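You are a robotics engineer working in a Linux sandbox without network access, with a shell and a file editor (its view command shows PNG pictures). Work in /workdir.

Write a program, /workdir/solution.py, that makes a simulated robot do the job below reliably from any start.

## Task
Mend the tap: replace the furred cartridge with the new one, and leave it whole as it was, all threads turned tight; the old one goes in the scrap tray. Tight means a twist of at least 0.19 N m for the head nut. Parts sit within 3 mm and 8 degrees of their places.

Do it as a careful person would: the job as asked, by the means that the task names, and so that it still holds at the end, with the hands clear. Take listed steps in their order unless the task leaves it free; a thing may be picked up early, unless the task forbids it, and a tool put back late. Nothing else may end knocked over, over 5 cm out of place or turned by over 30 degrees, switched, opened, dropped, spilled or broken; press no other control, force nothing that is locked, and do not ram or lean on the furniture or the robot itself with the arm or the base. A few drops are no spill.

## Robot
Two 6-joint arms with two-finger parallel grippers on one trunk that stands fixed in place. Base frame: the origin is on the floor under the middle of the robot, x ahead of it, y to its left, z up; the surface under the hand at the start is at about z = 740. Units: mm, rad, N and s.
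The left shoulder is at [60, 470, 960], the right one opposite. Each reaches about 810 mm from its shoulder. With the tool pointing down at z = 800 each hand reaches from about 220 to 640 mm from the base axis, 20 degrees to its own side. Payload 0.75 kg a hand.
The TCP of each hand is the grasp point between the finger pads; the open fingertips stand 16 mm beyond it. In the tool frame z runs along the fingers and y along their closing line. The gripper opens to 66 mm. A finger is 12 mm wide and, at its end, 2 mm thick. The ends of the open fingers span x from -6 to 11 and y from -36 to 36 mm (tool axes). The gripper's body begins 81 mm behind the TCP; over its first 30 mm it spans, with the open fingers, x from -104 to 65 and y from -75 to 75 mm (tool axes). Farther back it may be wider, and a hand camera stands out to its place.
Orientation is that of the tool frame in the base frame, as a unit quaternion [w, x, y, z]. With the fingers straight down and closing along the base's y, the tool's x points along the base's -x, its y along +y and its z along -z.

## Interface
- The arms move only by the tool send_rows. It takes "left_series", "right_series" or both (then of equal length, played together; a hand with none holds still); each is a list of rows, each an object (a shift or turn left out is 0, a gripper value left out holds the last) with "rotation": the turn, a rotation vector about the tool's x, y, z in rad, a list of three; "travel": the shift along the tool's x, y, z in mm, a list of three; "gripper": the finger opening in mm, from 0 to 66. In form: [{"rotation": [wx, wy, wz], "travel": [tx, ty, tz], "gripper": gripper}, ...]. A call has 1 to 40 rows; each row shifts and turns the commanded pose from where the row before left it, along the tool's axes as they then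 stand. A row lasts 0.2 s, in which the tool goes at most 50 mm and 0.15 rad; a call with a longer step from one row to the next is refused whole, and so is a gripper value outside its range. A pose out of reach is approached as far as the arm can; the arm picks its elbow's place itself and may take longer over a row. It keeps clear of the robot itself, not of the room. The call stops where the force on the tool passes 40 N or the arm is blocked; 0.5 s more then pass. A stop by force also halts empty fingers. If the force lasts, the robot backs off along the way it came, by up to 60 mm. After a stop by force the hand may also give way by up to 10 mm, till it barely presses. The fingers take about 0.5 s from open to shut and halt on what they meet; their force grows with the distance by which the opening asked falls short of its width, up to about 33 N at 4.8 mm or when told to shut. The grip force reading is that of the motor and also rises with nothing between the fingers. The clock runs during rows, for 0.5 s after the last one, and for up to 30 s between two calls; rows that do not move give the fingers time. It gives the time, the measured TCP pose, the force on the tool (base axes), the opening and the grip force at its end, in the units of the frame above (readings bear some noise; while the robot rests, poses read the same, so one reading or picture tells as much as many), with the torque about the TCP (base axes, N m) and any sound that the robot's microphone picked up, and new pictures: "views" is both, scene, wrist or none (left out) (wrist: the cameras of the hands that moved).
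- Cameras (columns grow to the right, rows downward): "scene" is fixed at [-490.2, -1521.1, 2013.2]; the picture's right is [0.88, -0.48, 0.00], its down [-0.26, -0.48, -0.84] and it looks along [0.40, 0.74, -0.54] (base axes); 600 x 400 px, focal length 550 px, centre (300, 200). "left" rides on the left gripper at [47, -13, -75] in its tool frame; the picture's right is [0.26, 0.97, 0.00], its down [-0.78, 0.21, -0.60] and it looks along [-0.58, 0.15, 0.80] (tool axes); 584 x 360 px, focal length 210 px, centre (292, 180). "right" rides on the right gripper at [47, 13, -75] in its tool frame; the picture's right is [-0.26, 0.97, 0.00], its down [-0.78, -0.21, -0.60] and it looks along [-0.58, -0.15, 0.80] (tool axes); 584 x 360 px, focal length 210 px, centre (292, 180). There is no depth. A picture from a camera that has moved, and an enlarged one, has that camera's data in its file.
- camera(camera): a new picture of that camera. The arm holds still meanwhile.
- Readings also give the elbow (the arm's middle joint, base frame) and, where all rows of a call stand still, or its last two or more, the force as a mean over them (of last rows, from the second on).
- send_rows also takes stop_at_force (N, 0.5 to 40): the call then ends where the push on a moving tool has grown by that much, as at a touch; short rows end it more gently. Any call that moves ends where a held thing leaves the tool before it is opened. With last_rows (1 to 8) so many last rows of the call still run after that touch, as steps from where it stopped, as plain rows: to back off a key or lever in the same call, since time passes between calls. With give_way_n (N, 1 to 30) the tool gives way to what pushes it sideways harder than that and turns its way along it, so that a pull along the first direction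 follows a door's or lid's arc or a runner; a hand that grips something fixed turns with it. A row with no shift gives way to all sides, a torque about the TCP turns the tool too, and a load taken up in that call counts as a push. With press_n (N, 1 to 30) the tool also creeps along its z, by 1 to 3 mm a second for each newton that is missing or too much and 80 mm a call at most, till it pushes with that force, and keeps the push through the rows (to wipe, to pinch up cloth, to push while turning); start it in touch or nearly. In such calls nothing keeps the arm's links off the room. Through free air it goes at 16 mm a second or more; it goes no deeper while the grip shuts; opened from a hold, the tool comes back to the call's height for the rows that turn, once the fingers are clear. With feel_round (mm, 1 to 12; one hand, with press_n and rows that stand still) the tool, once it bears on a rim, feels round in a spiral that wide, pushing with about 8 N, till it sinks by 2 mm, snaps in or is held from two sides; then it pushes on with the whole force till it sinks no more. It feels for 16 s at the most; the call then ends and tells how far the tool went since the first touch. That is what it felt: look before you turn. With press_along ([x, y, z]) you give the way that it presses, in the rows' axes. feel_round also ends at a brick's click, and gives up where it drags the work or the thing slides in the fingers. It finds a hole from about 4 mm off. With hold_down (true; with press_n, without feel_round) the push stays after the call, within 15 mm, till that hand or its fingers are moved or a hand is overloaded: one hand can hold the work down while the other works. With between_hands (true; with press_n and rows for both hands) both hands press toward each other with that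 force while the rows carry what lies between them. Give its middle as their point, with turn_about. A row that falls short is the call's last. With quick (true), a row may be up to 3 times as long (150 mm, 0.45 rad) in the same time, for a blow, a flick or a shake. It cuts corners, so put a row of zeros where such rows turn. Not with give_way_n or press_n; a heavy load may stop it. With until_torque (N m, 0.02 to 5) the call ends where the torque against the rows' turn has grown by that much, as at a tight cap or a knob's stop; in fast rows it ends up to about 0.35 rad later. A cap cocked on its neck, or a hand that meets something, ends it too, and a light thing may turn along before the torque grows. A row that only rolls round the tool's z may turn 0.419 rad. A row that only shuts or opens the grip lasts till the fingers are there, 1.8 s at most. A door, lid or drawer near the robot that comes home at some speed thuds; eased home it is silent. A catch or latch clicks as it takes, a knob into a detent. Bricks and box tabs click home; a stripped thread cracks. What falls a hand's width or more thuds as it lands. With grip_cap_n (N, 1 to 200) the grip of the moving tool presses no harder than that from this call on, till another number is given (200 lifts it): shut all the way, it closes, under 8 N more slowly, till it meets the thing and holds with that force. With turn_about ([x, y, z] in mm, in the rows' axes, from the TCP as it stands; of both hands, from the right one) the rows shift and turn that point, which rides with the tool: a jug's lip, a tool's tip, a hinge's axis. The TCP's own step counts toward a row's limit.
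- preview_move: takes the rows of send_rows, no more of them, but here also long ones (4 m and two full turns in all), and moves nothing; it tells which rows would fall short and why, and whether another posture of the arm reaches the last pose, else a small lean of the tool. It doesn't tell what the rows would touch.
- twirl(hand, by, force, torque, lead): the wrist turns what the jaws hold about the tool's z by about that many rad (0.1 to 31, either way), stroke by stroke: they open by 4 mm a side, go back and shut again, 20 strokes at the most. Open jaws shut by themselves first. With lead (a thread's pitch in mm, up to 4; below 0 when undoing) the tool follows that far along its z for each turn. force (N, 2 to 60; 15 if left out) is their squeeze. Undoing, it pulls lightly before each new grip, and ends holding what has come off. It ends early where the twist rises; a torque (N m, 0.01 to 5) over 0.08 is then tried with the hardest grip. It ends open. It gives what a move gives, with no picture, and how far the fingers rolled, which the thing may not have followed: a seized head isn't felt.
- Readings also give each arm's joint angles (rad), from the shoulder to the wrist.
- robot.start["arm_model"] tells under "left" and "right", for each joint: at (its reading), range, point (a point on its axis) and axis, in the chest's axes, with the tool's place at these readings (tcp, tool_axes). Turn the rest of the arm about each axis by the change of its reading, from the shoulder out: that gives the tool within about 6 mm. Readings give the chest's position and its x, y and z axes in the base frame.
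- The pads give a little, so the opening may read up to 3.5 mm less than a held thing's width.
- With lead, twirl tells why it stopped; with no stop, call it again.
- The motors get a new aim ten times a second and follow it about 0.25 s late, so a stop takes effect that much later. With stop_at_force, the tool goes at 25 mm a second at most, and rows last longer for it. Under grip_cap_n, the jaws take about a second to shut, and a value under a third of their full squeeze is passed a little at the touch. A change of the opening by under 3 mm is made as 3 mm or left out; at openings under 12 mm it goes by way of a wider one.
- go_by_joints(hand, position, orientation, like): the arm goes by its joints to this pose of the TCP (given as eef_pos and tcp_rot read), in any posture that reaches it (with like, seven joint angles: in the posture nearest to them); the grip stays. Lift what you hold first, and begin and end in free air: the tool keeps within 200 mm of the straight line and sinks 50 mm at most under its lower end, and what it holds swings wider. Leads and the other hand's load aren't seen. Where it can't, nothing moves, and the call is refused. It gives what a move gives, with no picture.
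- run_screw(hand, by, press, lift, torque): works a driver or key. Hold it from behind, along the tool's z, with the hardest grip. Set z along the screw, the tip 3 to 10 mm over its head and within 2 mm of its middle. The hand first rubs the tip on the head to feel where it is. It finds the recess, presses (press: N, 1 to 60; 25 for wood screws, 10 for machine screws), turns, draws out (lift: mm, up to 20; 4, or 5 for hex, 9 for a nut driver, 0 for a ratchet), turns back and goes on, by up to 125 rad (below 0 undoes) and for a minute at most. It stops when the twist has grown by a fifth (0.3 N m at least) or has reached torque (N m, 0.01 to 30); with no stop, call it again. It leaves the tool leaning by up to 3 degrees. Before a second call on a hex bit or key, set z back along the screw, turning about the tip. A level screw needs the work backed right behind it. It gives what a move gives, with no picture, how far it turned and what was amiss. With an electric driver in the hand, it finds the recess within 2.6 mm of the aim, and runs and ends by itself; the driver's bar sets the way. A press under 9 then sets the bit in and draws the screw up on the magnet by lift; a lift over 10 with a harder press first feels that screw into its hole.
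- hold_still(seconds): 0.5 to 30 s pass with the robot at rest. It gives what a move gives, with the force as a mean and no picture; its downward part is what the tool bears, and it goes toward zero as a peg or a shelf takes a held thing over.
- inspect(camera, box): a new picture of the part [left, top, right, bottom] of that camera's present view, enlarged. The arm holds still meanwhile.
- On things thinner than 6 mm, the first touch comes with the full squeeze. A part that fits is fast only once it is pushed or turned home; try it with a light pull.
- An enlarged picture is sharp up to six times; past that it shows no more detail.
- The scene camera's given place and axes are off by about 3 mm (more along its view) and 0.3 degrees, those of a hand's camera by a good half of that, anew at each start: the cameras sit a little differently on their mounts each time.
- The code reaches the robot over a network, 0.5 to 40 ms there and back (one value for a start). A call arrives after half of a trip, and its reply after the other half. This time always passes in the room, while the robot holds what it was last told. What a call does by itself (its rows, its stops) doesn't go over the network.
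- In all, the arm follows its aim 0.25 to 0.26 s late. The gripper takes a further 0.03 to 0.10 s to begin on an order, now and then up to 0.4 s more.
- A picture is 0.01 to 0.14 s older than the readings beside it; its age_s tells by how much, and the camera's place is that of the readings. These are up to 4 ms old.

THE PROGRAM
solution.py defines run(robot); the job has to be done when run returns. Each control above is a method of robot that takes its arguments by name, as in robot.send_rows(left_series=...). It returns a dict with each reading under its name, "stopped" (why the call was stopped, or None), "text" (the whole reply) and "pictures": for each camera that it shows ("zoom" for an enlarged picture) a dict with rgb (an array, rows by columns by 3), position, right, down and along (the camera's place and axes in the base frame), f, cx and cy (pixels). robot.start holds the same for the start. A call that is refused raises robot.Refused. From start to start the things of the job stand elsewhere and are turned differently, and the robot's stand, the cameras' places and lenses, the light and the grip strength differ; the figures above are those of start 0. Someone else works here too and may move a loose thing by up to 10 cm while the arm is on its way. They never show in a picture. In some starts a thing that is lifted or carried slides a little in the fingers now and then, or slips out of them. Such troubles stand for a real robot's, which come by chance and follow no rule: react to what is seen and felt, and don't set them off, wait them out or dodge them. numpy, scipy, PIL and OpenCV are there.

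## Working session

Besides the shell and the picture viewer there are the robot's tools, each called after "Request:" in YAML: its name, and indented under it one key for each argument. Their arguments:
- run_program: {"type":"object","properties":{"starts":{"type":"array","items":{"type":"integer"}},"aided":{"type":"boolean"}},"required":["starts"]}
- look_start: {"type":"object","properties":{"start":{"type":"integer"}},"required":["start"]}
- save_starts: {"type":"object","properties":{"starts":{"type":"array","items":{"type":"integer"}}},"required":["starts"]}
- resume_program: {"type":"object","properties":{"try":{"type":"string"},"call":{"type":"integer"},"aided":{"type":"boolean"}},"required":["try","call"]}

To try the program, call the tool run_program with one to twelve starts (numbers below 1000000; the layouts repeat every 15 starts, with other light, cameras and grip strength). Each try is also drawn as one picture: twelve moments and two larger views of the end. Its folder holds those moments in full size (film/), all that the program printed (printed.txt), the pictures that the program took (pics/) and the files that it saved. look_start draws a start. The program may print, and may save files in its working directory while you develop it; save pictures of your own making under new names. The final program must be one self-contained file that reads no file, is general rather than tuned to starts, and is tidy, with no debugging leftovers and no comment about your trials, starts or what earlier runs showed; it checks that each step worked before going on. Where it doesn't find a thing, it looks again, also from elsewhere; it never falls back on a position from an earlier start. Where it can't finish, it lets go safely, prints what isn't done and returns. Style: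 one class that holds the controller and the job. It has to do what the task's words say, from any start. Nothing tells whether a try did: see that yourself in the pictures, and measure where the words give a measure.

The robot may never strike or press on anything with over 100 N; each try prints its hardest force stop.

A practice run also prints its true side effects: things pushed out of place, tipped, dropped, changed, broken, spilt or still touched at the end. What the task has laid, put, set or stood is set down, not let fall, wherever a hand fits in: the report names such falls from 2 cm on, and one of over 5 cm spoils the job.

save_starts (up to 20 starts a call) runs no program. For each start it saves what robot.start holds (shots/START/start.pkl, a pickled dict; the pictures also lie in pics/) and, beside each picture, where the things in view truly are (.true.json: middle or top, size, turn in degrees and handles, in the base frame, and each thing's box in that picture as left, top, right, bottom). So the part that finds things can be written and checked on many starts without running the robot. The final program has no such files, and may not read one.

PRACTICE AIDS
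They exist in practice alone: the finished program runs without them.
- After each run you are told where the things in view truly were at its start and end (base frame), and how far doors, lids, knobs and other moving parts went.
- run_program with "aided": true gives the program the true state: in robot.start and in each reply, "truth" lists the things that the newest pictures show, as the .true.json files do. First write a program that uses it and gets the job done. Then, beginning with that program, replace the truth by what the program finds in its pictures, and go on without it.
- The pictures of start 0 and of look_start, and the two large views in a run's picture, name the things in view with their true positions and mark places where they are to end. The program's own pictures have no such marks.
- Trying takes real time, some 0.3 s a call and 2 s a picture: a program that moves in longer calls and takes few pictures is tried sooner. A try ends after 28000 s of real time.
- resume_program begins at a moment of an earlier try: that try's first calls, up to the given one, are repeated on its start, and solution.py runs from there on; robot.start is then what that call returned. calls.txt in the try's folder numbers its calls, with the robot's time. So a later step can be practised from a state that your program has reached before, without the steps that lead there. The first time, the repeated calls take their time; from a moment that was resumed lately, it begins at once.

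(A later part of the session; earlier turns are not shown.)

```bash
cd /workdir && ls && wc -l geo.py vis.py arms.py plan.py look.py job.py && cat build.sh && cat geo.py && cat arms.py
```

```text
__pycache__
_t.py
arms.py
b1.pkl
b1.py
b10.py
b2.py
b3.py
b4.py
b5.py
b6.py
b7.py
b8.py
b9.py
build.sh
core.py
dbg.py
ed.py
geo.py
job.py
kin.py
lag.py
look.py
mkb1.py
mkstage.py
mont.py
off.py
old
pics
plan.py
runs
ser.py
shots
sol_dbg.py
sol_stage.py
sol_v1.py
solution.py
stage.json
start0
tap.py
tr.py
vis.py
vt.py
  194 geo.py
  308 vis.py
  261 arms.py
  186 plan.py
  281 look.py
  388 job.py
 1618 total
#!/bin/sh
cd /workdir && cat geo.py vis.py arms.py plan.py look.py job.py > tap.py && python3 -c "import tap"
from collections import Counter
from functools import lru_cache, partial
from itertools import dropwhile
from types import SimpleNamespace

import cv2
import numpy as np
from scipy.spatial.transform import Rotation

# Places are given in the tap's frame: its origin is on the table under the tap's axis, its axes are the base's.
UP = np.array([0., 0., 1.])
TABLE_Z = 740.
CARRY_Z = 230.
AXIS = np.zeros(2)
HOLDER = np.array([50., -135.])
TRAY_HALF = np.array([70., 55.])
LEAD = 2.5 / (2 * np.pi)
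NUT_TIGHT_Z, NUT_FREE_Z = 110., 117.5

# Upright posts that enclose the tap with its spout, and the holder of the new cartridge: x, y, radius, bottom, top.
FIXTURES = [(0, 0, 24, 0, 120), (0, 0, 38, 0, 25), (-35, 0, 16, 55, 94), (-55, 0, 16, 65, 98), (-75, 0, 16, 67, 100), (-95, 0, 17, 58, 100),
            (50, -132, 27, 0, 22), (50, -160, 25, 0, 22), (50, -188, 27, 0, 22)]

LOOKOUTS = np.array([(-50, -150), (-50, 0), (-50, 150), (10, -270), (0, 260), (-150, -70), (-150, 90), (-130, -290), (-20, -410),
                     (100, -90), (100, 100)], float)

JOINTS = [0, 1, 3, 4, 5, 6]
FRICTION = np.array([6., 13., 11., 4., 4., 5.5]) * 1e-3
PAD = np.array([3., 0., 6.])
LEANS = (-.6, .85)
TRIES = 8
SEEN = .68  # the rating of a fit from which a part counts as seen

# The parts as stacks of drums: bottom, top, radius, and the kinds of edge that the side and the ends show.
CAP = [(0, 35.4, 19.5, "steel", "metal"), (35.4, 37.4, 17.5, None, "any"), (37.4, 37.4, 6.9, None, "dot"), (0, 0, 16, None, "dark")]
NUT = [(.5, 35.5, 21.5, "steel", "metal"), (35.5, 43.3, 14.8, "any", "any"), (.5, .5, 17.5, None, "dark")]
SPRING = [(0, 22, 8.7, "steel", "any")]
RING = [(0, 9.5, 15.4, "cream", "cream"), (9.5, 9.5, 6.3, None, "any")]
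STEM = [(46.5, 89.5, 4.3, "steel", "any"), (89.5, 91, 2.8, None, "any")]
OLD = [(0, 36, 12, "green", None), (36, 46.5, 15.5, "green", "green")] + STEM
SEALS = [(z - .7, z + .7, 12.2, "seal", "seal") for z in (7.5, 25.5)]
NEW = [(0, 36, 12, "gold", None), (36, 46, 15.5, "gold", "brass")] + SEALS + STEM
STREAKS = {"cap": (1.2, 2.8, .4), "nut": (3., 7., .6)}  # from which to which strength they count, and how much


class Trouble(Exception):
    """A step has not worked."""


# ---------------------------------------------------------------- geometry

def rotm(v):
    angle = np.linalg.norm(v)
    if angle < 1e-12:
        return np.eye(3)
    x, y, z = np.asarray(v) / angle
    k = np.array([[0, -z, y], [z, 0, -x], [-y, x, 0]])
    return np.eye(3) + np.sin(angle) * k + (1 - np.cos(angle)) * k @ k


def rotv(rot):
    return Rotation.from_matrix(rot).as_rotvec()


def frame(position, rot):
    pose = np.eye(4)
    u, _, vt = np.linalg.svd(rot)
    pose[:3, :3], pose[:3, 3] = u @ vt, position
    return pose


def inverse(pose):
    out = np.eye(4)
    out[:3, :3] = pose[:3, :3].T
    out[:3, 3] = -out[:3, :3] @ pose[:3, 3]
    return out


def apply(pose, points):
    return np.asarray(points, float) @ pose[:3, :3].T + pose[:3, 3]


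def nudged(pose, step):
    """The pose shifted by step[:3] and turned about its own origin by step[3:]."""
    out = pose.copy()
    out[:3, 3] += step[:3]
    if len(step) > 3:
        out[:3, :3] = rotm(step[3:]) @ pose[:3, :3]
    return out


def between(start, end):
    return np.r_[end[:3, 3] - start[:3, 3], rotv(end[:3, :3] @ start[:3, :3].T)]


def count_near(points, point, radius):
    return sum(np.linalg.norm(each[:2] - point[:2]) < radius for each in points)


def tool_frame(position, heading, lean=0., local=(0., 0., 0.)):
    """The tool with its point local at position: fingers down, leaning along heading, closing line level."""
    rot = rotm(UP * heading) @ rotm([0, -lean, 0]) @ np.diag([-1., 1., -1.])
    return frame(np.asarray(position, float) - rot @ local, rot)


def attitude(pose):
    """Heading and lean of a tool pose."""
    return np.arctan2(-pose[0, 1], pose[1, 1]), np.arctan2(-pose[2, 0], -pose[2, 2])


def upright_lean(axis):
    """The lean at which a held part stands upright whose axis, in tool axes, is this."""
    return np.arctan2(-axis[0], -axis[2])


def quarter_turns(axis):
    """By how many quarter turns such a part must be off upright for the hand to clear the table."""
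    return next(n for n in (0, 1, -1, 2, -2) if LEANS[0] - .22 < upright_lean(axis) + n * np.pi / 2 < LEANS[1] + .22)


def is_slanted(pose):
    return not -.15 < attitude(pose)[1] < .8


@lru_cache(None)
def hand_points(opening):
    """Points on the outside of the fingers, the gripper's body and the wrist, in tool axes."""
    points = [(x, y, z) for x in np.linspace(-104, 65, 8) for y in np.linspace(-75, 75, 7) for z in (-81, -111)
              if z == -81 or x in (-104, 65) or abs(y) == 75]
    points += [(x, y, z) for x in (-35, 35) for y in (-35, 35) for z in (-150, -190, -230)]
    for s in np.linspace(0, 1, 7):
        for x in (-6 - 18 * s, 11 + 18 * s):
            for y in (opening / 2, opening / 2 + 3 + 39 * s):
                points += [(x, y, 18 - 99 * s), (x, -y, 18 - 99 * s)]
    return np.array(points, float)


def forward(arm, q):
    """Tool pose in the base frame and its Jacobian."""
    rot, shift = np.eye(3), np.zeros(3)
    axes, points = np.zeros((6, 3)), np.zeros((6, 3))
    for i in range(6):
        axes[i], points[i] = rot @ arm.axes[i], rot @ arm.points[i] + shift
        rot = rot @ rotm(arm.axes[i] * (q[i] - arm.at[i]))
        shift = points[i] - rot @ arm.points[i]
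    pose = np.eye(4)
    pose[:3, :3], pose[:3, 3] = rot, shift
    pose = pose @ arm.tool
    return pose, np.vstack([np.cross(axes, pose[:3, 3] - points).T, axes.T])


def true_tool(arm, q, x=None):
    """Tool pose in the tap's frame for the joint readings q, under the calibration x."""
    x = arm.x if x is None else x
    q = q + x[0:6] + x[6:12]
    a, b, c = np.cumsum(q[[1, 2, 4]])
    q[[1, 2, 4]] += x[12:15] * [.5 * np.sin(a) + .5 * np.sin(b + .2), np.sin(b + .2), np.sin(c + .2)]
    pose, jacobian = forward(arm, q)
    rot = rotm(x[18:21])
    pose[:3, :3], pose[:3, 3] = rot @ pose[:3, :3], rot @ (pose[:3, 3] - arm.points[1]) + x[15:18]
    return pose, np.vstack([rot @ jacobian[:3], rot @ jacobian[3:]])


def true_camera(arm, q, x=None):
    x = arm.x if x is None else x
    return true_tool(arm, q, x)[0] @ nudged(arm.mount, x[21:27])


def solve(arm, goal, q):
    """Joint readings at which the tool truly has the goal pose, and what is left of the error."""
    weight = np.array([1, 1, 1, 200, 200, 200.])
    for _ in range(60):
        pose, jacobian = true_tool(arm, q)
        error, jacobian = between(pose, goal) * weight, jacobian * weight[:, None]
        if np.linalg.norm(error) < .02:
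            break
        step = np.linalg.solve(jacobian.T @ jacobian + 4 * np.eye(6), jacobian.T @ error)
        q = np.clip(q + step / max(1, np.abs(step).max() / .3), *arm.limits)
    return q, np.linalg.norm(error)


def route(arm, q, goal, step):
    """Joint waypoints along the straight line to the goal pose, closer at both ends; None if that is out of reach."""
    start, path, bend = true_tool(arm, q)[0], [], min(q[4] - .02, .22)  # a straight wrist can't be steered
    way = between(start, goal)
    count = int(max(np.linalg.norm(way[:3]) / step, np.linalg.norm(way[3:]) / .09) * 1.25) + 1
    for t in np.arange(1, count + 1) / count:
        q, error = solve(arm, nudged(start, way * (t - np.sin(2 * np.pi * t) / (8 * np.pi))), q)
        if error > 1 or q[4] < bend:
            return None
        path.append(q)
    return path


class TapMender:
    """The controller of both arms, and the job."""

    def __init__(self, robot):
        self.robot = robot
        self.now = dict(robot.start)
        self.views = list(robot.start["pictures"].values())
        self.heard = ""
        self.arms = self.left, self.right = self.make_arm("left"), self.make_arm("right")
        self.cap = self.make_part("cap", CAP, (18, 36.8), (19, 36.8), 145.)
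        self.spring = self.make_part("spring", SPRING, (23, 17.6), (16, 17.6), 145.)
        self.nut = self.make_part("nut", NUT, (20, 42.3), (18, 42.3), NUT_FREE_Z, self.spring, 35.)
        self.ring = self.make_part("ring", RING, (3.5, 29), (5, 29), 132.)
        self.old = self.make_part("old cartridge", OLD, (72, 8), (41, 29.5), 86., self.ring, 46.)
        self.new = self.make_part("new cartridge", NEW, (72, 8), (41, 29.5), 86., self.ring, 46.)
        self.parts = [self.cap, self.nut, self.old, self.new, self.spring, self.ring]
        self.nut.pose[2, 3] = NUT_TIGHT_Z
        self.new.pose[:3, 3] = *HOLDER, 4
        self.tray = None
        self.nut_free, self.nut_tight, self.cap_fast, self.spring_felt = False, True, True, False
        self.upset, self.setbacks = False, 0
        self.chance = np.random.default_rng(0)

    # ----------------------------------------------------------- the parts

    @staticmethod
    def make_part(name, drums, grip, waist, home, carries=None, ledge=0.):
        """Grip and waist are height and width where it is taken, standing and lying; home is its foot's height in the tap."""
        return SimpleNamespace(name=name, drums=drums, grip=grip, waist=waist, home=home, carries=carries, ledge=ledge,
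                               pose=stand(UP * home, UP), placed=True, sought=0, finds=[], times_laid=0)

    @staticmethod
    def rider(part):
        """The part that sits loosely on this one's ledge, if any does."""
        rider = part.carries
        if rider and rider.placed == part.placed and np.linalg.norm(rider.pose[:3, 3] - apply(part.pose, UP * part.ledge)) < 6:
            return rider
        return None

    def put(self, part, pose, placed=True):
        """Notes where a part is; one that is held or lost is not placed."""
        rider = self.rider(part)
        part.pose, part.placed = pose, placed
        if rider:
            self.put(rider, nudged(pose, pose[:3, 2] * part.ledge), placed)

    def lose(self, rider):
        """Notes that a part is no longer on its ledge."""
        self.put(rider, nudged(rider.pose, -20 * UP), False)

    def drums(self, part):
        """The part's shape with its rider on it; the spring has play there, so it only hides things."""
        rider = self.rider(part)
        riding = [drum[:3] + (None, None) if rider is self.spring else drum for drum in rider.drums] if rider else []
        return part.drums + [(bottom + part.ledge, top + part.ledge, *rest) for bottom, top, *rest in riding]

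    def size(self, part):
        """Height and radius."""
        return np.max([drum[1:3] for drum in self.drums(part)], 0)

    def top(self, part):
        height, radius = self.size(part)
        return part.pose[2, 3] + max(height * part.pose[2, 2], 0) + radius * np.hypot(*part.pose[:2, 2])

    @staticmethod
    def middle(part):
        return apply(part.pose, UP * part.waist[0])

    @staticmethod
    def stands(part):
        return part.pose[2, 2] > .8

    @staticmethod
    def resting(part, point, axis):
        """The pose at which the part rests on the point, with its axis along the one given."""
        low = min(min(bottom * axis[2], top * axis[2]) - radius * np.hypot(*axis[:2]) for bottom, top, radius, *_ in part.drums)
        return stand(point - np.r_[axis[:2] * part.waist[0], low], axis)

    def at_rest(self, part, pose):
        """The pose to which the part settles on the ground from this one: standing, upturned or lying."""
        axis = unit(np.round(pose[2, 2]) * UP if abs(pose[2, 2]) > .7 else pose[:3, 2] * [1, 1, 0])
        return self.resting(part, self.ground(apply(pose, UP * part.waist[0])[:2]), axis)

    @staticmethod
    def is_at(part, place):
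        return part.placed and np.linalg.norm(part.pose[:2, 3] - place) < 5 and part.pose[2, 2] > .99

    def on_tap(self, part):
        return part.placed and np.linalg.norm(self.middle(part)[:2]) < 25 and self.middle(part)[2] > 100

    def is_fitted(self, part):
        if part is self.spring:
            return self.rider(self.nut) is part
        if part is self.new and part.finds:  # the tap's brass rim looks like it, so a find there has to be gripped first
            return False
        return self.is_at(part, AXIS) and part.pose[2, 3] < part.home + 4.5 and (part is not self.cap or self.cap_fast)

    def over_tray(self, point):
        return self.tray is not None and (np.abs(apply(inverse(self.tray), point)[:2]) < TRAY_HALF - 10).all()

    def ground(self, place):
        """The point of the table, the tap's plate, the holder or the tray at this place."""
        if (np.abs(place - [50, -160]) < [22, 50]).all():
            return np.r_[place, 22.]
        return np.r_[place, 8. if (np.abs(place) < [50, 60]).all() else 4. * self.over_tray(np.r_[place, 0])]

    # ------------------------------------------------------------ the arms

    def make_arm(self, name):
        start = self.robot.start
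        model = start["arm_model"][name]
        chest = frame(start["chest position"], np.array(start["chest axes"]).T)
        axes = np.array(model["axis"])[JOINTS] @ chest[:3, :3].T
        arm = SimpleNamespace(
            name=name, side=1 if name == "left" else -1, hold=None, lean=None, sag=np.zeros(6),
            at=np.array(model["at"])[JOINTS], axes=unit(axes), points=apply(chest, np.array(model["point"])[JOINTS]),
            tool=chest @ frame(model["tcp"], np.array(model["tool_axes"]).T),
            limits=np.array(model["range"])[JOINTS].T + [[.12], [-.12]])
        self.read(arm)
        arm.command, arm.q_seen = arm.q.copy(), arm.q.copy()
        arm.mount = inverse(forward(arm, arm.q)[0]) @ camera_frame(start["pictures"][name])
        self.reset(arm, AXIS)
        return arm

    @staticmethod
    def reset(arm, tap):
        """Begins the arm's calibration afresh, with the tap at that place of the base frame."""
        arm.x = np.zeros(27)
        arm.x[15:18] = arm.points[1] - np.r_[tap, TABLE_Z]
        arm.slop = np.array([1.5, 1.5, 2, 3, 3, 3]) * 1e-3
        arm.cov = np.diag(np.r_[.02, .02, .025, .06, .04, .07, arm.slop, .01, .01, .01,
                                12, 12, 3, .002, .002, .03, 1.5, 1.5, 1.5, .003, .003, .003] ** 2)

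    def read(self, arm):
        """Joint angles that agree best with the joint and the pose readings."""
        w, x, y, z = self.now[arm.name + "_tcp_rot"]
        pose = frame(self.now[arm.name + "_eef_pos"], Rotation.from_quat([x, y, z, w]).as_matrix())
        q = np.array(self.now[arm.name + "_joint angles"])[JOINTS]
        at, jacobian = forward(arm, q)
        weight = np.array([.12, .12, .12, 8e-4, 8e-4, 8e-4]) ** -2
        arm.q = q + np.linalg.solve(jacobian.T * weight @ jacobian + np.eye(6) / 6e-4 ** 2,
                                    jacobian.T * weight @ between(at, pose))
        arm.gap = self.now[arm.name + "_finger_gap"]
        arm.lift = self.now[arm.name + "_wrist_force"][2]
        arm.twist = self.now[arm.name + "_torque"][2]

    def call(self, control, **arguments):
        try:
            reply = getattr(self.robot, control)(**arguments)
        except self.robot.Refused as refusal:
            raise Trouble("a call was refused (%s)" % refusal)
        self.now.update(reply)
        self.heard += "".join(line for line in reply["text"].splitlines() if line.startswith("heard"))
        self.read(self.left)
        self.read(self.right)
        return reply

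    def pose(self, arm):
        return true_tool(arm, arm.q)[0]

    def send(self, arm, commands, rest=0, gripper=None, **options):
        """Sends joint commands as rows; returns why the arm was stopped, if it was."""
        rows, last, stopped = [], forward(arm, arm.command)[0], None
        for command in commands:
            way = between(last, forward(arm, command)[0])
            count = int(max(np.linalg.norm(way[:3]) / 40, np.linalg.norm(way[3:]) / .135)) + 1
            for arm.command in np.linspace(arm.command, command, count + 1)[1:]:
                pose = forward(arm, arm.command)[0]
                step, last = inverse(last) @ pose, pose
                rows.append({"travel": step[:3, 3].tolist(), "rotation": rotv(step[:3, :3]).tolist()})
        rows += [{} for _ in range(rest)]
        if gripper is not None:
            rows[0]["gripper"] = float(gripper)
        while rows and not stopped:
            reply, rows = self.call("send_rows", **{arm.name + "_series": rows[:40]}, **options), rows[40:]
            stopped = reply["stopped"] or ("out of reach" if "out of reach" in reply["text"] else None)
        if stopped:
            arm.command = arm.q.copy()
        if arm.hold and (arm.gap < arm.hold.gap / 2 or "left the tool" in (stopped or "")):
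            part, local, arm.hold = arm.hold.part, arm.hold.local, None
            self.put(part, self.pose(arm) @ local, False)
            raise Trouble("the %s slipped out of the fingers" % part.name)
        return stopped

    def follow(self, arm, path, learn=.5, start=None, friction=FRICTION, **options):
        """Runs along joint waypoints, each joint's command leading by that joint's friction."""
        path, start = np.array(path), arm.q if start is None else start
        steps = np.diff(np.vstack([start, path]), axis=0)
        lead, leads = np.clip((arm.command - start - arm.sag) / friction, -1, 1), []
        for k in range(len(path)):
            ahead = steps[k:k + 3].sum(0)
            lead = np.where(np.abs(ahead) > 8e-4, np.sign(ahead), lead * .5)
            leads.append(lead)
        stopped = self.send(arm, path + arm.sag + friction * leads, **options)
        if stopped:
            raise Trouble("the %s arm was stopped (%s)" % (arm.name, stopped))
        moved = (np.abs(lead) == 1) & (np.abs(path[-1] - start) > 8e-4)
        sag = arm.sag + np.clip((path[-1] - arm.q) * moved * learn, -.008, .008)
        arm.sag = np.clip(sag, -.025, .025)
        arm.command = arm.command - (sag - arm.sag)  # more than that is no sag but an error in the reckoned command

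    def move(self, arm, goal, step=25., within=None, **options):
        """Goes along the straight line to the goal pose, slowly at both ends."""
        path = route(arm, arm.q, goal, step)
        if path is None:
            raise Trouble("the %s arm cannot reach that far" % arm.name)
        self.follow(arm, path, **options)
        if within:
            self.settle(arm, goal, within)

    def settle(self, arm, goal, within, upright=.5):
        """Takes out the error that friction has left, moving as few joints as will do."""
        weight, friction = np.array([1, 1, upright, 40, 40, 10]), FRICTION
        for tries in range(25):
            pose, jacobian = true_tool(arm, arm.q)
            error, jacobian = between(pose, goal) * weight, jacobian * weight[:, None]
            if np.linalg.norm(error) < within * max(1, tries / 10):
                return
            chosen = []
            while len(chosen) < 6:
                fits = {j: np.linalg.lstsq(jacobian[:, chosen + [j]], error, rcond=None)[0] for j in range(6) if j not in chosen}
                left = {j: np.linalg.norm(error - jacobian[:, chosen + [j]] @ step) for j, step in fits.items()}
                chosen.append(min(left, key=left.get))
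                if left[chosen[-1]] < .6 * within:
                    break
            way = np.zeros(6)
            way[chosen] = fits[chosen[-1]] / max(1, np.abs(fits[chosen[-1]]).max() / .06)
            target = arm.q + way
            self.follow(arm, [target], friction=friction)
            overshoot = np.maximum((arm.q - target) * np.sign(way) - .002, 0)  # a joint that bears little load has less friction
            friction = np.maximum(friction - .5 * overshoot * (tries > 0), .15 * FRICTION)
        raise Trouble("the %s hand does not get to its place" % arm.name)

    def lower(self, arm, goal, push=5., step=3.):
        """Goes straight down in short steps till something bears the hand up; returns its height over the goal."""
        height, free, sags = self.pose(arm)[2, 3] - goal[2, 3], [], [arm.sag.copy()]
        last = solve(arm, nudged(goal, UP * height), arm.q)[0]
        while height > -3 * step - 3:
            height -= step
            target = solve(arm, nudged(goal, UP * height), last)[0]
            self.follow(arm, [target], learn=.3, start=last)
            last = target
            sags.append(arm.sag.copy())
            if len(free) >= 2 and arm.lift > np.median(free[-5:]) + push:
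                arm.sag = sags[max(len(sags) - 3, 0)]
                break
            free.append(arm.lift)
        return self.pose(arm)[2, 3] - goal[2, 3]

    def shift(self, arm, up=0., turn=0., roll=0., aside=0., **options):
        """Raises the command as it stands, so that a push that is there stays; turn and the wrist's roll are anticlockwise."""
        way = solve(arm, nudged(self.pose(arm), np.r_[UP * up + aside, UP * turn]), arm.q)[0] - arm.q
        way[5] += arm.side * roll
        return self.send(arm, [arm.command + way], **options)

    def relax(self, arm):
        self.send(arm, [arm.q + arm.sag])

    def grip(self, arm, opening):
        self.send(arm, [], rest=1, gripper=opening)
```

```bash
cd /workdir && cat job.py
```

```text
    # ------------------------------------------------------------ handling

    def visit(self, arm, part):
        """Brings the open hand near a part and looks where exactly that is; returns the pose for a grip."""
        self.make_way(arm)
        for _ in range(3):
            place, choice = self.middle(part), self.rank(*self.grips(arm, part))[1]
            if choice is None:
                self.put(part, part.pose, not part.finds)  # what the search has found may be something else
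                raise Trouble("the %s hand finds no way to the %s" % (arm.name, part.name))
            self.travel(arm, self.before(part, self.grip_pose(part, *choice)), 15.)
            self.grip(arm, self.opening(part))
            self.locate(arm, part)
            if np.linalg.norm(self.middle(part) - place) < 10:
                return self.grip_pose(part, *choice)
        raise Trouble("the %s does not keep its place" % part.name)

    def feel_ring(self, arm, grip):
        """Feels for the ring's top, so that the fingertips come to the ring and not to what lies under it."""
        top = nudged(grip, UP * 6)
        self.move(arm, nudged(top, UP * 10), 8., 1.)
        self.grip(arm, 18)
        touch = self.lower(arm, top, step=2.)
        self.relax(arm)
        self.move(arm, nudged(top, UP * (touch + 3)))
        self.grip(arm, 42)
        self.move(arm, nudged(grip, UP * touch), 3.)
        self.settle(arm, nudged(grip, UP * touch), .7, 1.)

    def close_on(self, arm, part):
        self.relax(arm)
        self.grip(arm, 0)
        if not -3 < arm.gap - self.hold_place(part)[1] < 2.2:
            self.put(part, part.pose, False)
            raise Trouble("the fingers have not caught the %s" % part.name)
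        local = inverse(self.pose(arm)) @ part.pose
        axis, middle = unit(local[:3, 2] * [1, 0, 1]), apply(local, UP * self.hold_place(part)[0]) * [1, 0, 1]
        arm.hold = SimpleNamespace(part=part, local=stand(middle - axis * self.hold_place(part)[0], axis), gap=arm.gap, slide=0.,
                                   tilt=quarter_turns(axis) * np.pi / 2, taken_at=self.pose(arm)[:3, 3])
        self.put(part, part.pose, False)
        part.finds.clear()

    def rise(self, arm, by, step=6.):
        """Lifts the hand by so much, or as far as the carrying height and the arm's reach allow."""
        pose = self.pose(arm)
        for way in np.arange(min(by, CARRY_Z - pose[2, 3]), 4, -10.):
            if self.stretch(arm, nudged(pose, UP * way)) < 600 and route(arm, arm.q, nudged(pose, UP * way), step):
                return self.move(arm, nudged(pose, UP * way), step)

    def part_from(self, arm, under):
        """Lifts the ring a little and looks whether the cartridge under it has stayed; if not, puts both back."""
        rest = self.pose(arm)
        self.rise(arm, 25)
        poses = [nudged(under.pose, UP * way) for way in (0, self.pose(arm)[2, 3] - rest[2, 3])]
        found = self.examine(arm, under, [self.guess(under, pose, (2, 2, .03, .01), doubt) for pose, doubt in zip(poses, (0, .1))])
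        if found.rating > SEEN - .2 and found.pose[2, 3] > under.pose[2, 3] + 12:
            self.lower(arm, rest)
            self.let_go(arm, nudged(under.pose, UP * under.ledge))
            raise Trouble("the %s came up with the ring" % under.name)

    def drag_clear(self, arm, part, grip):
        """If the fingers have no room beside a lying part, they are set astride its top and drag it into the open."""
        def room(way):
            return min(self.room(hand[hand[:, 2] < point[2] + 25] + way, posts)[:, :-1].min(), 15)

        point, width = self.middle(part), part.waist[1]
        posts, hand = self.posts(point), apply(grip, np.vstack([hand_points(round(width)), hand_points(round(self.opening(part)))]))
        ways = [rotm(UP * turn) @ grip[:3, 1] * length for turn in (0, .4, -.4, .8, -.8) for length in (50, -50)]
        way = max(ways, key=lambda each: room(each) + room(each / 3))
        if room(0) < min(1.5, room(way) - 5):
            over = nudged(grip, UP * (point[2] + width / 2 - hand[:, 2].min()))
            self.grip(arm, .6 * width)
            self.move(arm, nudged(over, UP * 8), 8., 1.)
            self.lower(arm, over, step=2.)
            for _ in range(5):
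                self.shift(arm, aside=way / 5)
            self.put(part, nudged(part.pose, .8 * way), False)
            self.relax(arm)
            self.rise(arm, 30)
            raise Trouble("the %s lay too close to other things" % part.name)

    def take(self, arm, part):
        grip = self.visit(arm, part)
        if not self.stands(part):
            self.drag_clear(arm, part, grip)
        under = next((each for each in (self.old, self.new) if self.rider(each) is part), None)
        threaded = part is self.nut and self.on_tap(part)
        if part is self.ring and self.stands(part):
            self.feel_ring(arm, grip)
        elif self.clearance(grip) < 6:
            self.move(arm, nudged(grip, UP * 10), 8., .8)
            touch = self.lower(arm, nudged(grip, -UP * self.clearance(grip)), step=2.)
            self.relax(arm)
            self.move(arm, nudged(grip, UP * touch), 3., .8)
        else:
            self.move(arm, grip, 8., .8)
        self.close_on(arm, part)
        self.cap_fast &= part is not self.cap
        if threaded and not self.comes_free(arm, .05):
            self.nut_free = False
            raise Trouble("the nut is still on its thread")
        if under:
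            self.part_from(arm, under)
        if is_slanted(grip):
            self.move(arm, self.before(part, grip), 6.)
        else:
            self.rise(arm, 80)
        self.check_hold(arm)

    def owner(self, part):
        return self.left if part is self.old else self.right

    def fetch(self, part):
        """Takes the part upright into the hand that is to place it; one that lies badly is first stood on a free spot."""
        owner = self.owner(part)
        for _ in range(TRIES):
            effort = self.rank(*self.grips(owner, part))[0]
            helper = self.right if owner is self.left else self.left
            arm = helper if effort > 25 and self.rank(*self.grips(helper, part), effort - 20)[1] else owner
            self.take(arm, part)
            if arm is owner and (part is self.old or self.stands(part) and arm.lean - .2 < upright_lean(arm.hold.local[:3, 2]) < .7):
                return arm
            self.set_aside(arm)
        raise Trouble("the %s cannot be taken upright" % part.name)

    def let_go(self, arm, pose=None):
        """Opens the fingers on a part that rests on something, and draws them clear of it."""
        self.relax(arm)
        hold, arm.hold = arm.hold, None
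        self.put(hold.part, self.pose(arm) @ hold.local if pose is None else pose)
        self.grip(arm, min(arm.gap + 20, 64))
        self.rise(arm, self.top(hold.part) + 34 - self.pose(arm)[2, 3], 8.)

    def bring(self, arm, spots, hover, taker=None):
        """Carries the held part to so high over the best of the spots; returns that point and the heading."""
        point, heading = self.easiest(*self.placings(arm, spots, hover, taker))
        self.travel(arm, self.holding(arm, point + UP * hover, heading), 15.)
        return point, heading

    def set_down(self, arm, spots, taker=None, blind=False):
        """Sets the held part down on the best of the spots; blind, it feels for the ground from higher up."""
        part, (point, heading) = arm.hold.part, self.bring(arm, spots, 35., taker)
        blind = blind or not self.check_hold(arm)
        if not blind:
            self.move(arm, self.holding(arm, point + UP * 12, heading), 8., 2.)
        self.lower(arm, self.holding(arm, point - UP * 15 * blind, heading))
        self.let_go(arm, self.at_rest(part, self.pose(arm) @ arm.hold.local))
        part.times_laid = 0 if self.stands(part) else part.times_laid + 1
        self.visit(arm, part)

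    def set_aside(self, arm, blind=False):
        """Sets the held part down on a free spot where the hand that is to place it can take it well."""
        owner = self.owner(arm.hold.part)
        self.set_down(arm, self.free_spots([arm, owner]), owner, blind)

    def seat(self, arm, point, mouth, base=None):
        """Lowers the held part from over the height of the mouth till it rests at the point, on the part base."""
        hover = mouth + 10 - point[2]
        heading = self.bring(arm, [(0., point)], hover)[1]
        self.locate(arm, base) if base else self.sight(arm)
        for ahead, aside in ((0, 0), (0, 0), (2.5, 0), (-2.5, 0), (0, 2), (0, -2), (5, 0), (-5, 0)):
            if not self.check_hold(arm):
                raise Trouble("the %s is not seen in the fingers" % arm.hold.part.name)
            aim = point + rotm(UP * heading) @ [ahead, aside, 0]
            self.move(arm, self.holding(arm, aim + UP * hover, heading), 8., .7)
            short = self.lower(arm, self.holding(arm, aim, heading), step=3.5)
            if short < (6 if arm.hold.part is self.spring else 3.5):
                return
            self.relax(arm)
            self.move(arm, nudged(self.pose(arm), UP * (hover - short)), 6.)
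        raise Trouble("the %s does not go into its place" % arm.hold.part.name)

    # ----------------------------------------------------------- the thread

    @staticmethod
    def wound(arm):
        """How far the wrist is turned anticlockwise."""
        return arm.side * arm.q[5]

    def reach_nut(self):
        arm = self.nearer(AXIS)
        self.make_way(arm)
        bearing = self.bearing(arm, AXIS)
        self.travel(arm, tool_frame(UP * 205, bearing, arm.lean), 15.)
        self.grip(arm, 62)
        self.locate(arm, self.nut)
        self.move(arm, tool_frame(UP * (self.nut.pose[2, 3] + 24), bearing), 8.)
        return arm

    def leave_nut(self, arm):
        self.shift(arm, roll=-self.wound(arm))
        self.move(arm, tool_frame(UP * 205, self.bearing(arm, AXIS), arm.lean), 8.)

    def start_stroke(self, arm, wound):
        """Takes the nut with the tool upright and the wrist wound that far."""
        self.shift(arm, roll=wound - self.wound(arm))
        self.settle(arm, tool_frame(UP * (self.nut.pose[2, 3] + 24), self.bearing(arm, AXIS) + wound), 1.)
        self.relax(arm)
        self.grip(arm, 0)
        if abs(arm.gap - self.nut.grip[1]) > 2.5:
            raise Trouble("the fingers have not caught the nut")

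    def end_stroke(self, arm, turned):
        self.put(self.nut, stand(UP * np.clip(self.nut.pose[2, 3] + turned * LEAD, NUT_TIGHT_Z, NUT_FREE_Z), UP))
        self.relax(arm)
        self.grip(arm, 60)

    def comes_free(self, arm, turn=0.):
        """Tries with a growing pull, and with small undoing turns if asked, whether the gripped nut can be lifted."""
        height = self.pose(arm)[2, 3]
        for _ in range(14):
            pull, twist = arm.lift > -14, turn and arm.twist > -.25
            if self.pose(arm)[2, 3] > height + 6 or not (pull or twist):
                break
            self.shift(arm, 4. * pull, turn * twist)
        return self.pose(arm)[2, 3] > height + 6

    def unscrew(self):
        arm = self.reach_nut()
        self.nut_tight = False
        for stroke in range(9):
            self.start_stroke(arm, -2.)
            if stroke == 0 and self.nut.pose[2, 3] < NUT_FREE_Z - 3:
                self.shift(arm, roll=.7)
            way = 2 - self.wound(arm)
            stopped = self.shift(arm, way * LEAD, roll=way, until_torque=.25)
            self.relax(arm)
            rest = self.pose(arm)
            self.nut_free = bool(stopped or stroke >= 4) and self.comes_free(arm)
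            if self.nut_free:
                self.lower(arm, rest, step=2.)
            self.end_stroke(arm, 20. if self.nut_free else self.wound(arm) + 2)
            if self.nut_free:
                return self.leave_nut(arm)
        raise Trouble("the nut does not come off")

    def tighten(self):
        arm, twist = self.reach_nut(), 0
        self.nut_free = False
        for _ in range(10):
            self.start_stroke(arm, 2.)
            self.shift(arm, -4.)
            if self.shift(arm, -4 * LEAD, roll=-4., until_torque=.25):
                for _ in range(20):
                    self.shift(arm, roll=-.03)
                    twist = max(twist, arm.twist)
                    if twist > .5:
                        break
            self.end_stroke(arm, self.wound(arm) - 2)
            if twist > .4:
                break
        self.leave_nut(arm)
        self.locate(arm, self.nut)
        self.nut_tight = twist > .4 and self.nut.pose[2, 3] < NUT_TIGHT_Z + 4
        if not self.nut_tight:
            self.unscrew()
            self.take_off(self.nut)
            raise Trouble("the nut has not run down its thread")

    # ------------------------------------------------------------- the job

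    def take_off(self, part):
        """Takes a part off the tap and stands it aside; the ring goes straight onto the new cartridge."""
        arm = self.fetch(part)
        if part is self.ring and self.is_at(self.new, HOLDER):
            point = apply(self.new.pose, UP * self.new.ledge)
            self.seat(arm, point, self.top(self.new), self.new)
            self.let_go(arm, stand(point, UP))
            self.visit(arm, part)
        else:
            self.set_aside(arm)

    def scrap(self):
        arm = self.fetch(self.old)
        for _ in range(3):
            point = self.ground(self.tray[:2, 3])
            self.bring(arm, [(0., point)], 90.)
            if not self.locate_tray(arm):
                self.find_tray()
            if np.linalg.norm(self.tray[:2, 3] - point[:2]) < 20:
                self.set_down(arm, [(0., self.ground(self.tray[:2, 3]))])
                return self.find_tray()
        raise Trouble("the tray is not where it was")

    def put_on(self, part):
        arm, point = self.fetch(part), UP * part.home
        if arm.hold.slide > 14:
            raise Trouble("the %s has slid in the fingers" % part.name)
        self.heard, self.spring_felt = "", self.spring_felt and part is self.cap
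        self.seat(arm, point, 120. if part is self.new else self.top(self.new))
        if part is self.cap:
            for _ in range(8):
                if "snap" not in self.heard and arm.lift < 28:
                    self.shift(arm, -3., rest=1)
            self.cap_fast = "snap" in self.heard
        self.let_go(arm, stand(point, UP))
        if part is not self.spring:
            self.visit(arm, part)
        if not self.is_fitted(part):
            raise Trouble("the %s does not sit in its place" % part.name)

    def feel_spring(self):
        """Pinches the stem above the nut, to feel whether the spring stands round it."""
        arm = self.right
        self.make_way(arm)
        grip = self.grip_pose(self.spring, *self.easiest(*self.grips(arm, self.spring)))
        self.travel(arm, self.before(self.new, grip), 15.)
        self.grip(arm, 44)
        self.locate(arm, self.nut)
        self.move(arm, nudged(grip, UP), 8., 1.)
        self.relax(arm)
        self.grip(arm, 0)
        self.spring_felt = abs(arm.gap - self.spring.grip[1]) < 3
        self.grip(arm, 44)
        self.rise(arm, 45)
        if not self.spring_felt:
            self.lose(self.spring)
            raise Trouble("the spring is not on the stem")

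    def recover(self):
        """After a trouble, puts down what is held and draws the open hands back."""
        for arm in self.arms:
            self.relax(arm)
            if arm.hold is None:
                self.grip(arm, min(arm.gap + 20, 66))
                self.rise(arm, 100)
            elif np.linalg.norm(self.pose(arm)[:3, 3] - arm.hold.taken_at) < 7:
                self.let_go(arm)
            else:
                self.rise(arm, 100)
                self.set_aside(arm, blind=True)
        self.upset = False

    def withdraw(self, arm):
        """Takes the hand away from the work; what it still holds is lowered where it is."""
        if arm.hold:
            self.lower(arm, nudged(self.pose(arm), -UP * (self.pose(arm) @ arm.hold.local)[2, 3]))
            self.let_go(arm)
        self.park(arm)

    def steps_left(self):
        """What is still to be done, in its order: a name and an action for each step."""
        missing = [part.name for part in dropwhile(self.is_fitted, [self.new, self.ring, self.nut, self.spring, self.cap])]
        steps = [(self.upset, "free the hands", self.recover),
                 (self.left.lean is None, "find the tap with the left hand", partial(self.calibrate, self.left)),
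                 (self.tray is None, "find the tray", self.find_tray),
                 (self.right.lean is None, "find the tap with the right hand", partial(self.calibrate, self.right))]
        find = {part.name: ("find the " + part.name, partial(self.search, part)) for part in self.parts}
        steps += [(not part.placed and not part.sought, *find[part.name]) for part in self.parts]
        for part in (self.cap, self.nut, self.spring, self.ring):
            rides = part is self.rider(self.nut) or part is self.rider(self.new)
            in_the_way = part.name in missing and self.on_tap(part) and not rides
            steps += [(in_the_way and part is self.nut and not self.nut_free, "unscrew the nut", self.unscrew),
                      (in_the_way, "take the %s off" % part.name, partial(self.take_off, part))]
        steps += [(not self.old.placed, *find[self.old.name]),
                  (not (self.old.placed and self.over_tray(self.middle(self.old))), "put the old cartridge in the tray", self.scrap)]
        for part in (self.new, self.ring, self.nut, self.spring, self.cap):
            steps += [(not part.placed, *find[part.name]),
                      (part.name in missing, "fit the " + part.name, partial(self.put_on, part)),
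                      (part is self.nut and ("nut" in missing or not self.nut_tight), "tighten the nut", self.tighten),
                      (part is self.spring and ("spring" in missing or not self.spring_felt), "check the spring", self.feel_spring)]
        return [(name, action) for due, name, action in steps if due]

    def attempt(self, action):
        try:
            action()
            self.setbacks = max(self.setbacks - .5, 0)
        except Trouble as trouble:
            print("Trouble: %s." % trouble)
            self.upset, self.setbacks = True, self.setbacks + 1

    def run(self):
        """Does the first of the steps that are left, till there is none or one has been tried too often."""
        tries = Counter()
        while self.steps_left():
            name, action = self.steps_left()[0]
            tries[name] += 1
            if tries[name] > TRIES * (4 if action == self.recover else 1) or any(part.sought > 3 for part in self.parts):
                break
            self.attempt(action)
        for arm in self.arms:
            self.attempt(partial(self.withdraw, arm))
        left = dict(self.steps_left())
        print("Not done: %s." % "; ".join(left) if left else "The tap is mended.")


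def run(robot):
    TapMender(robot).run()
```

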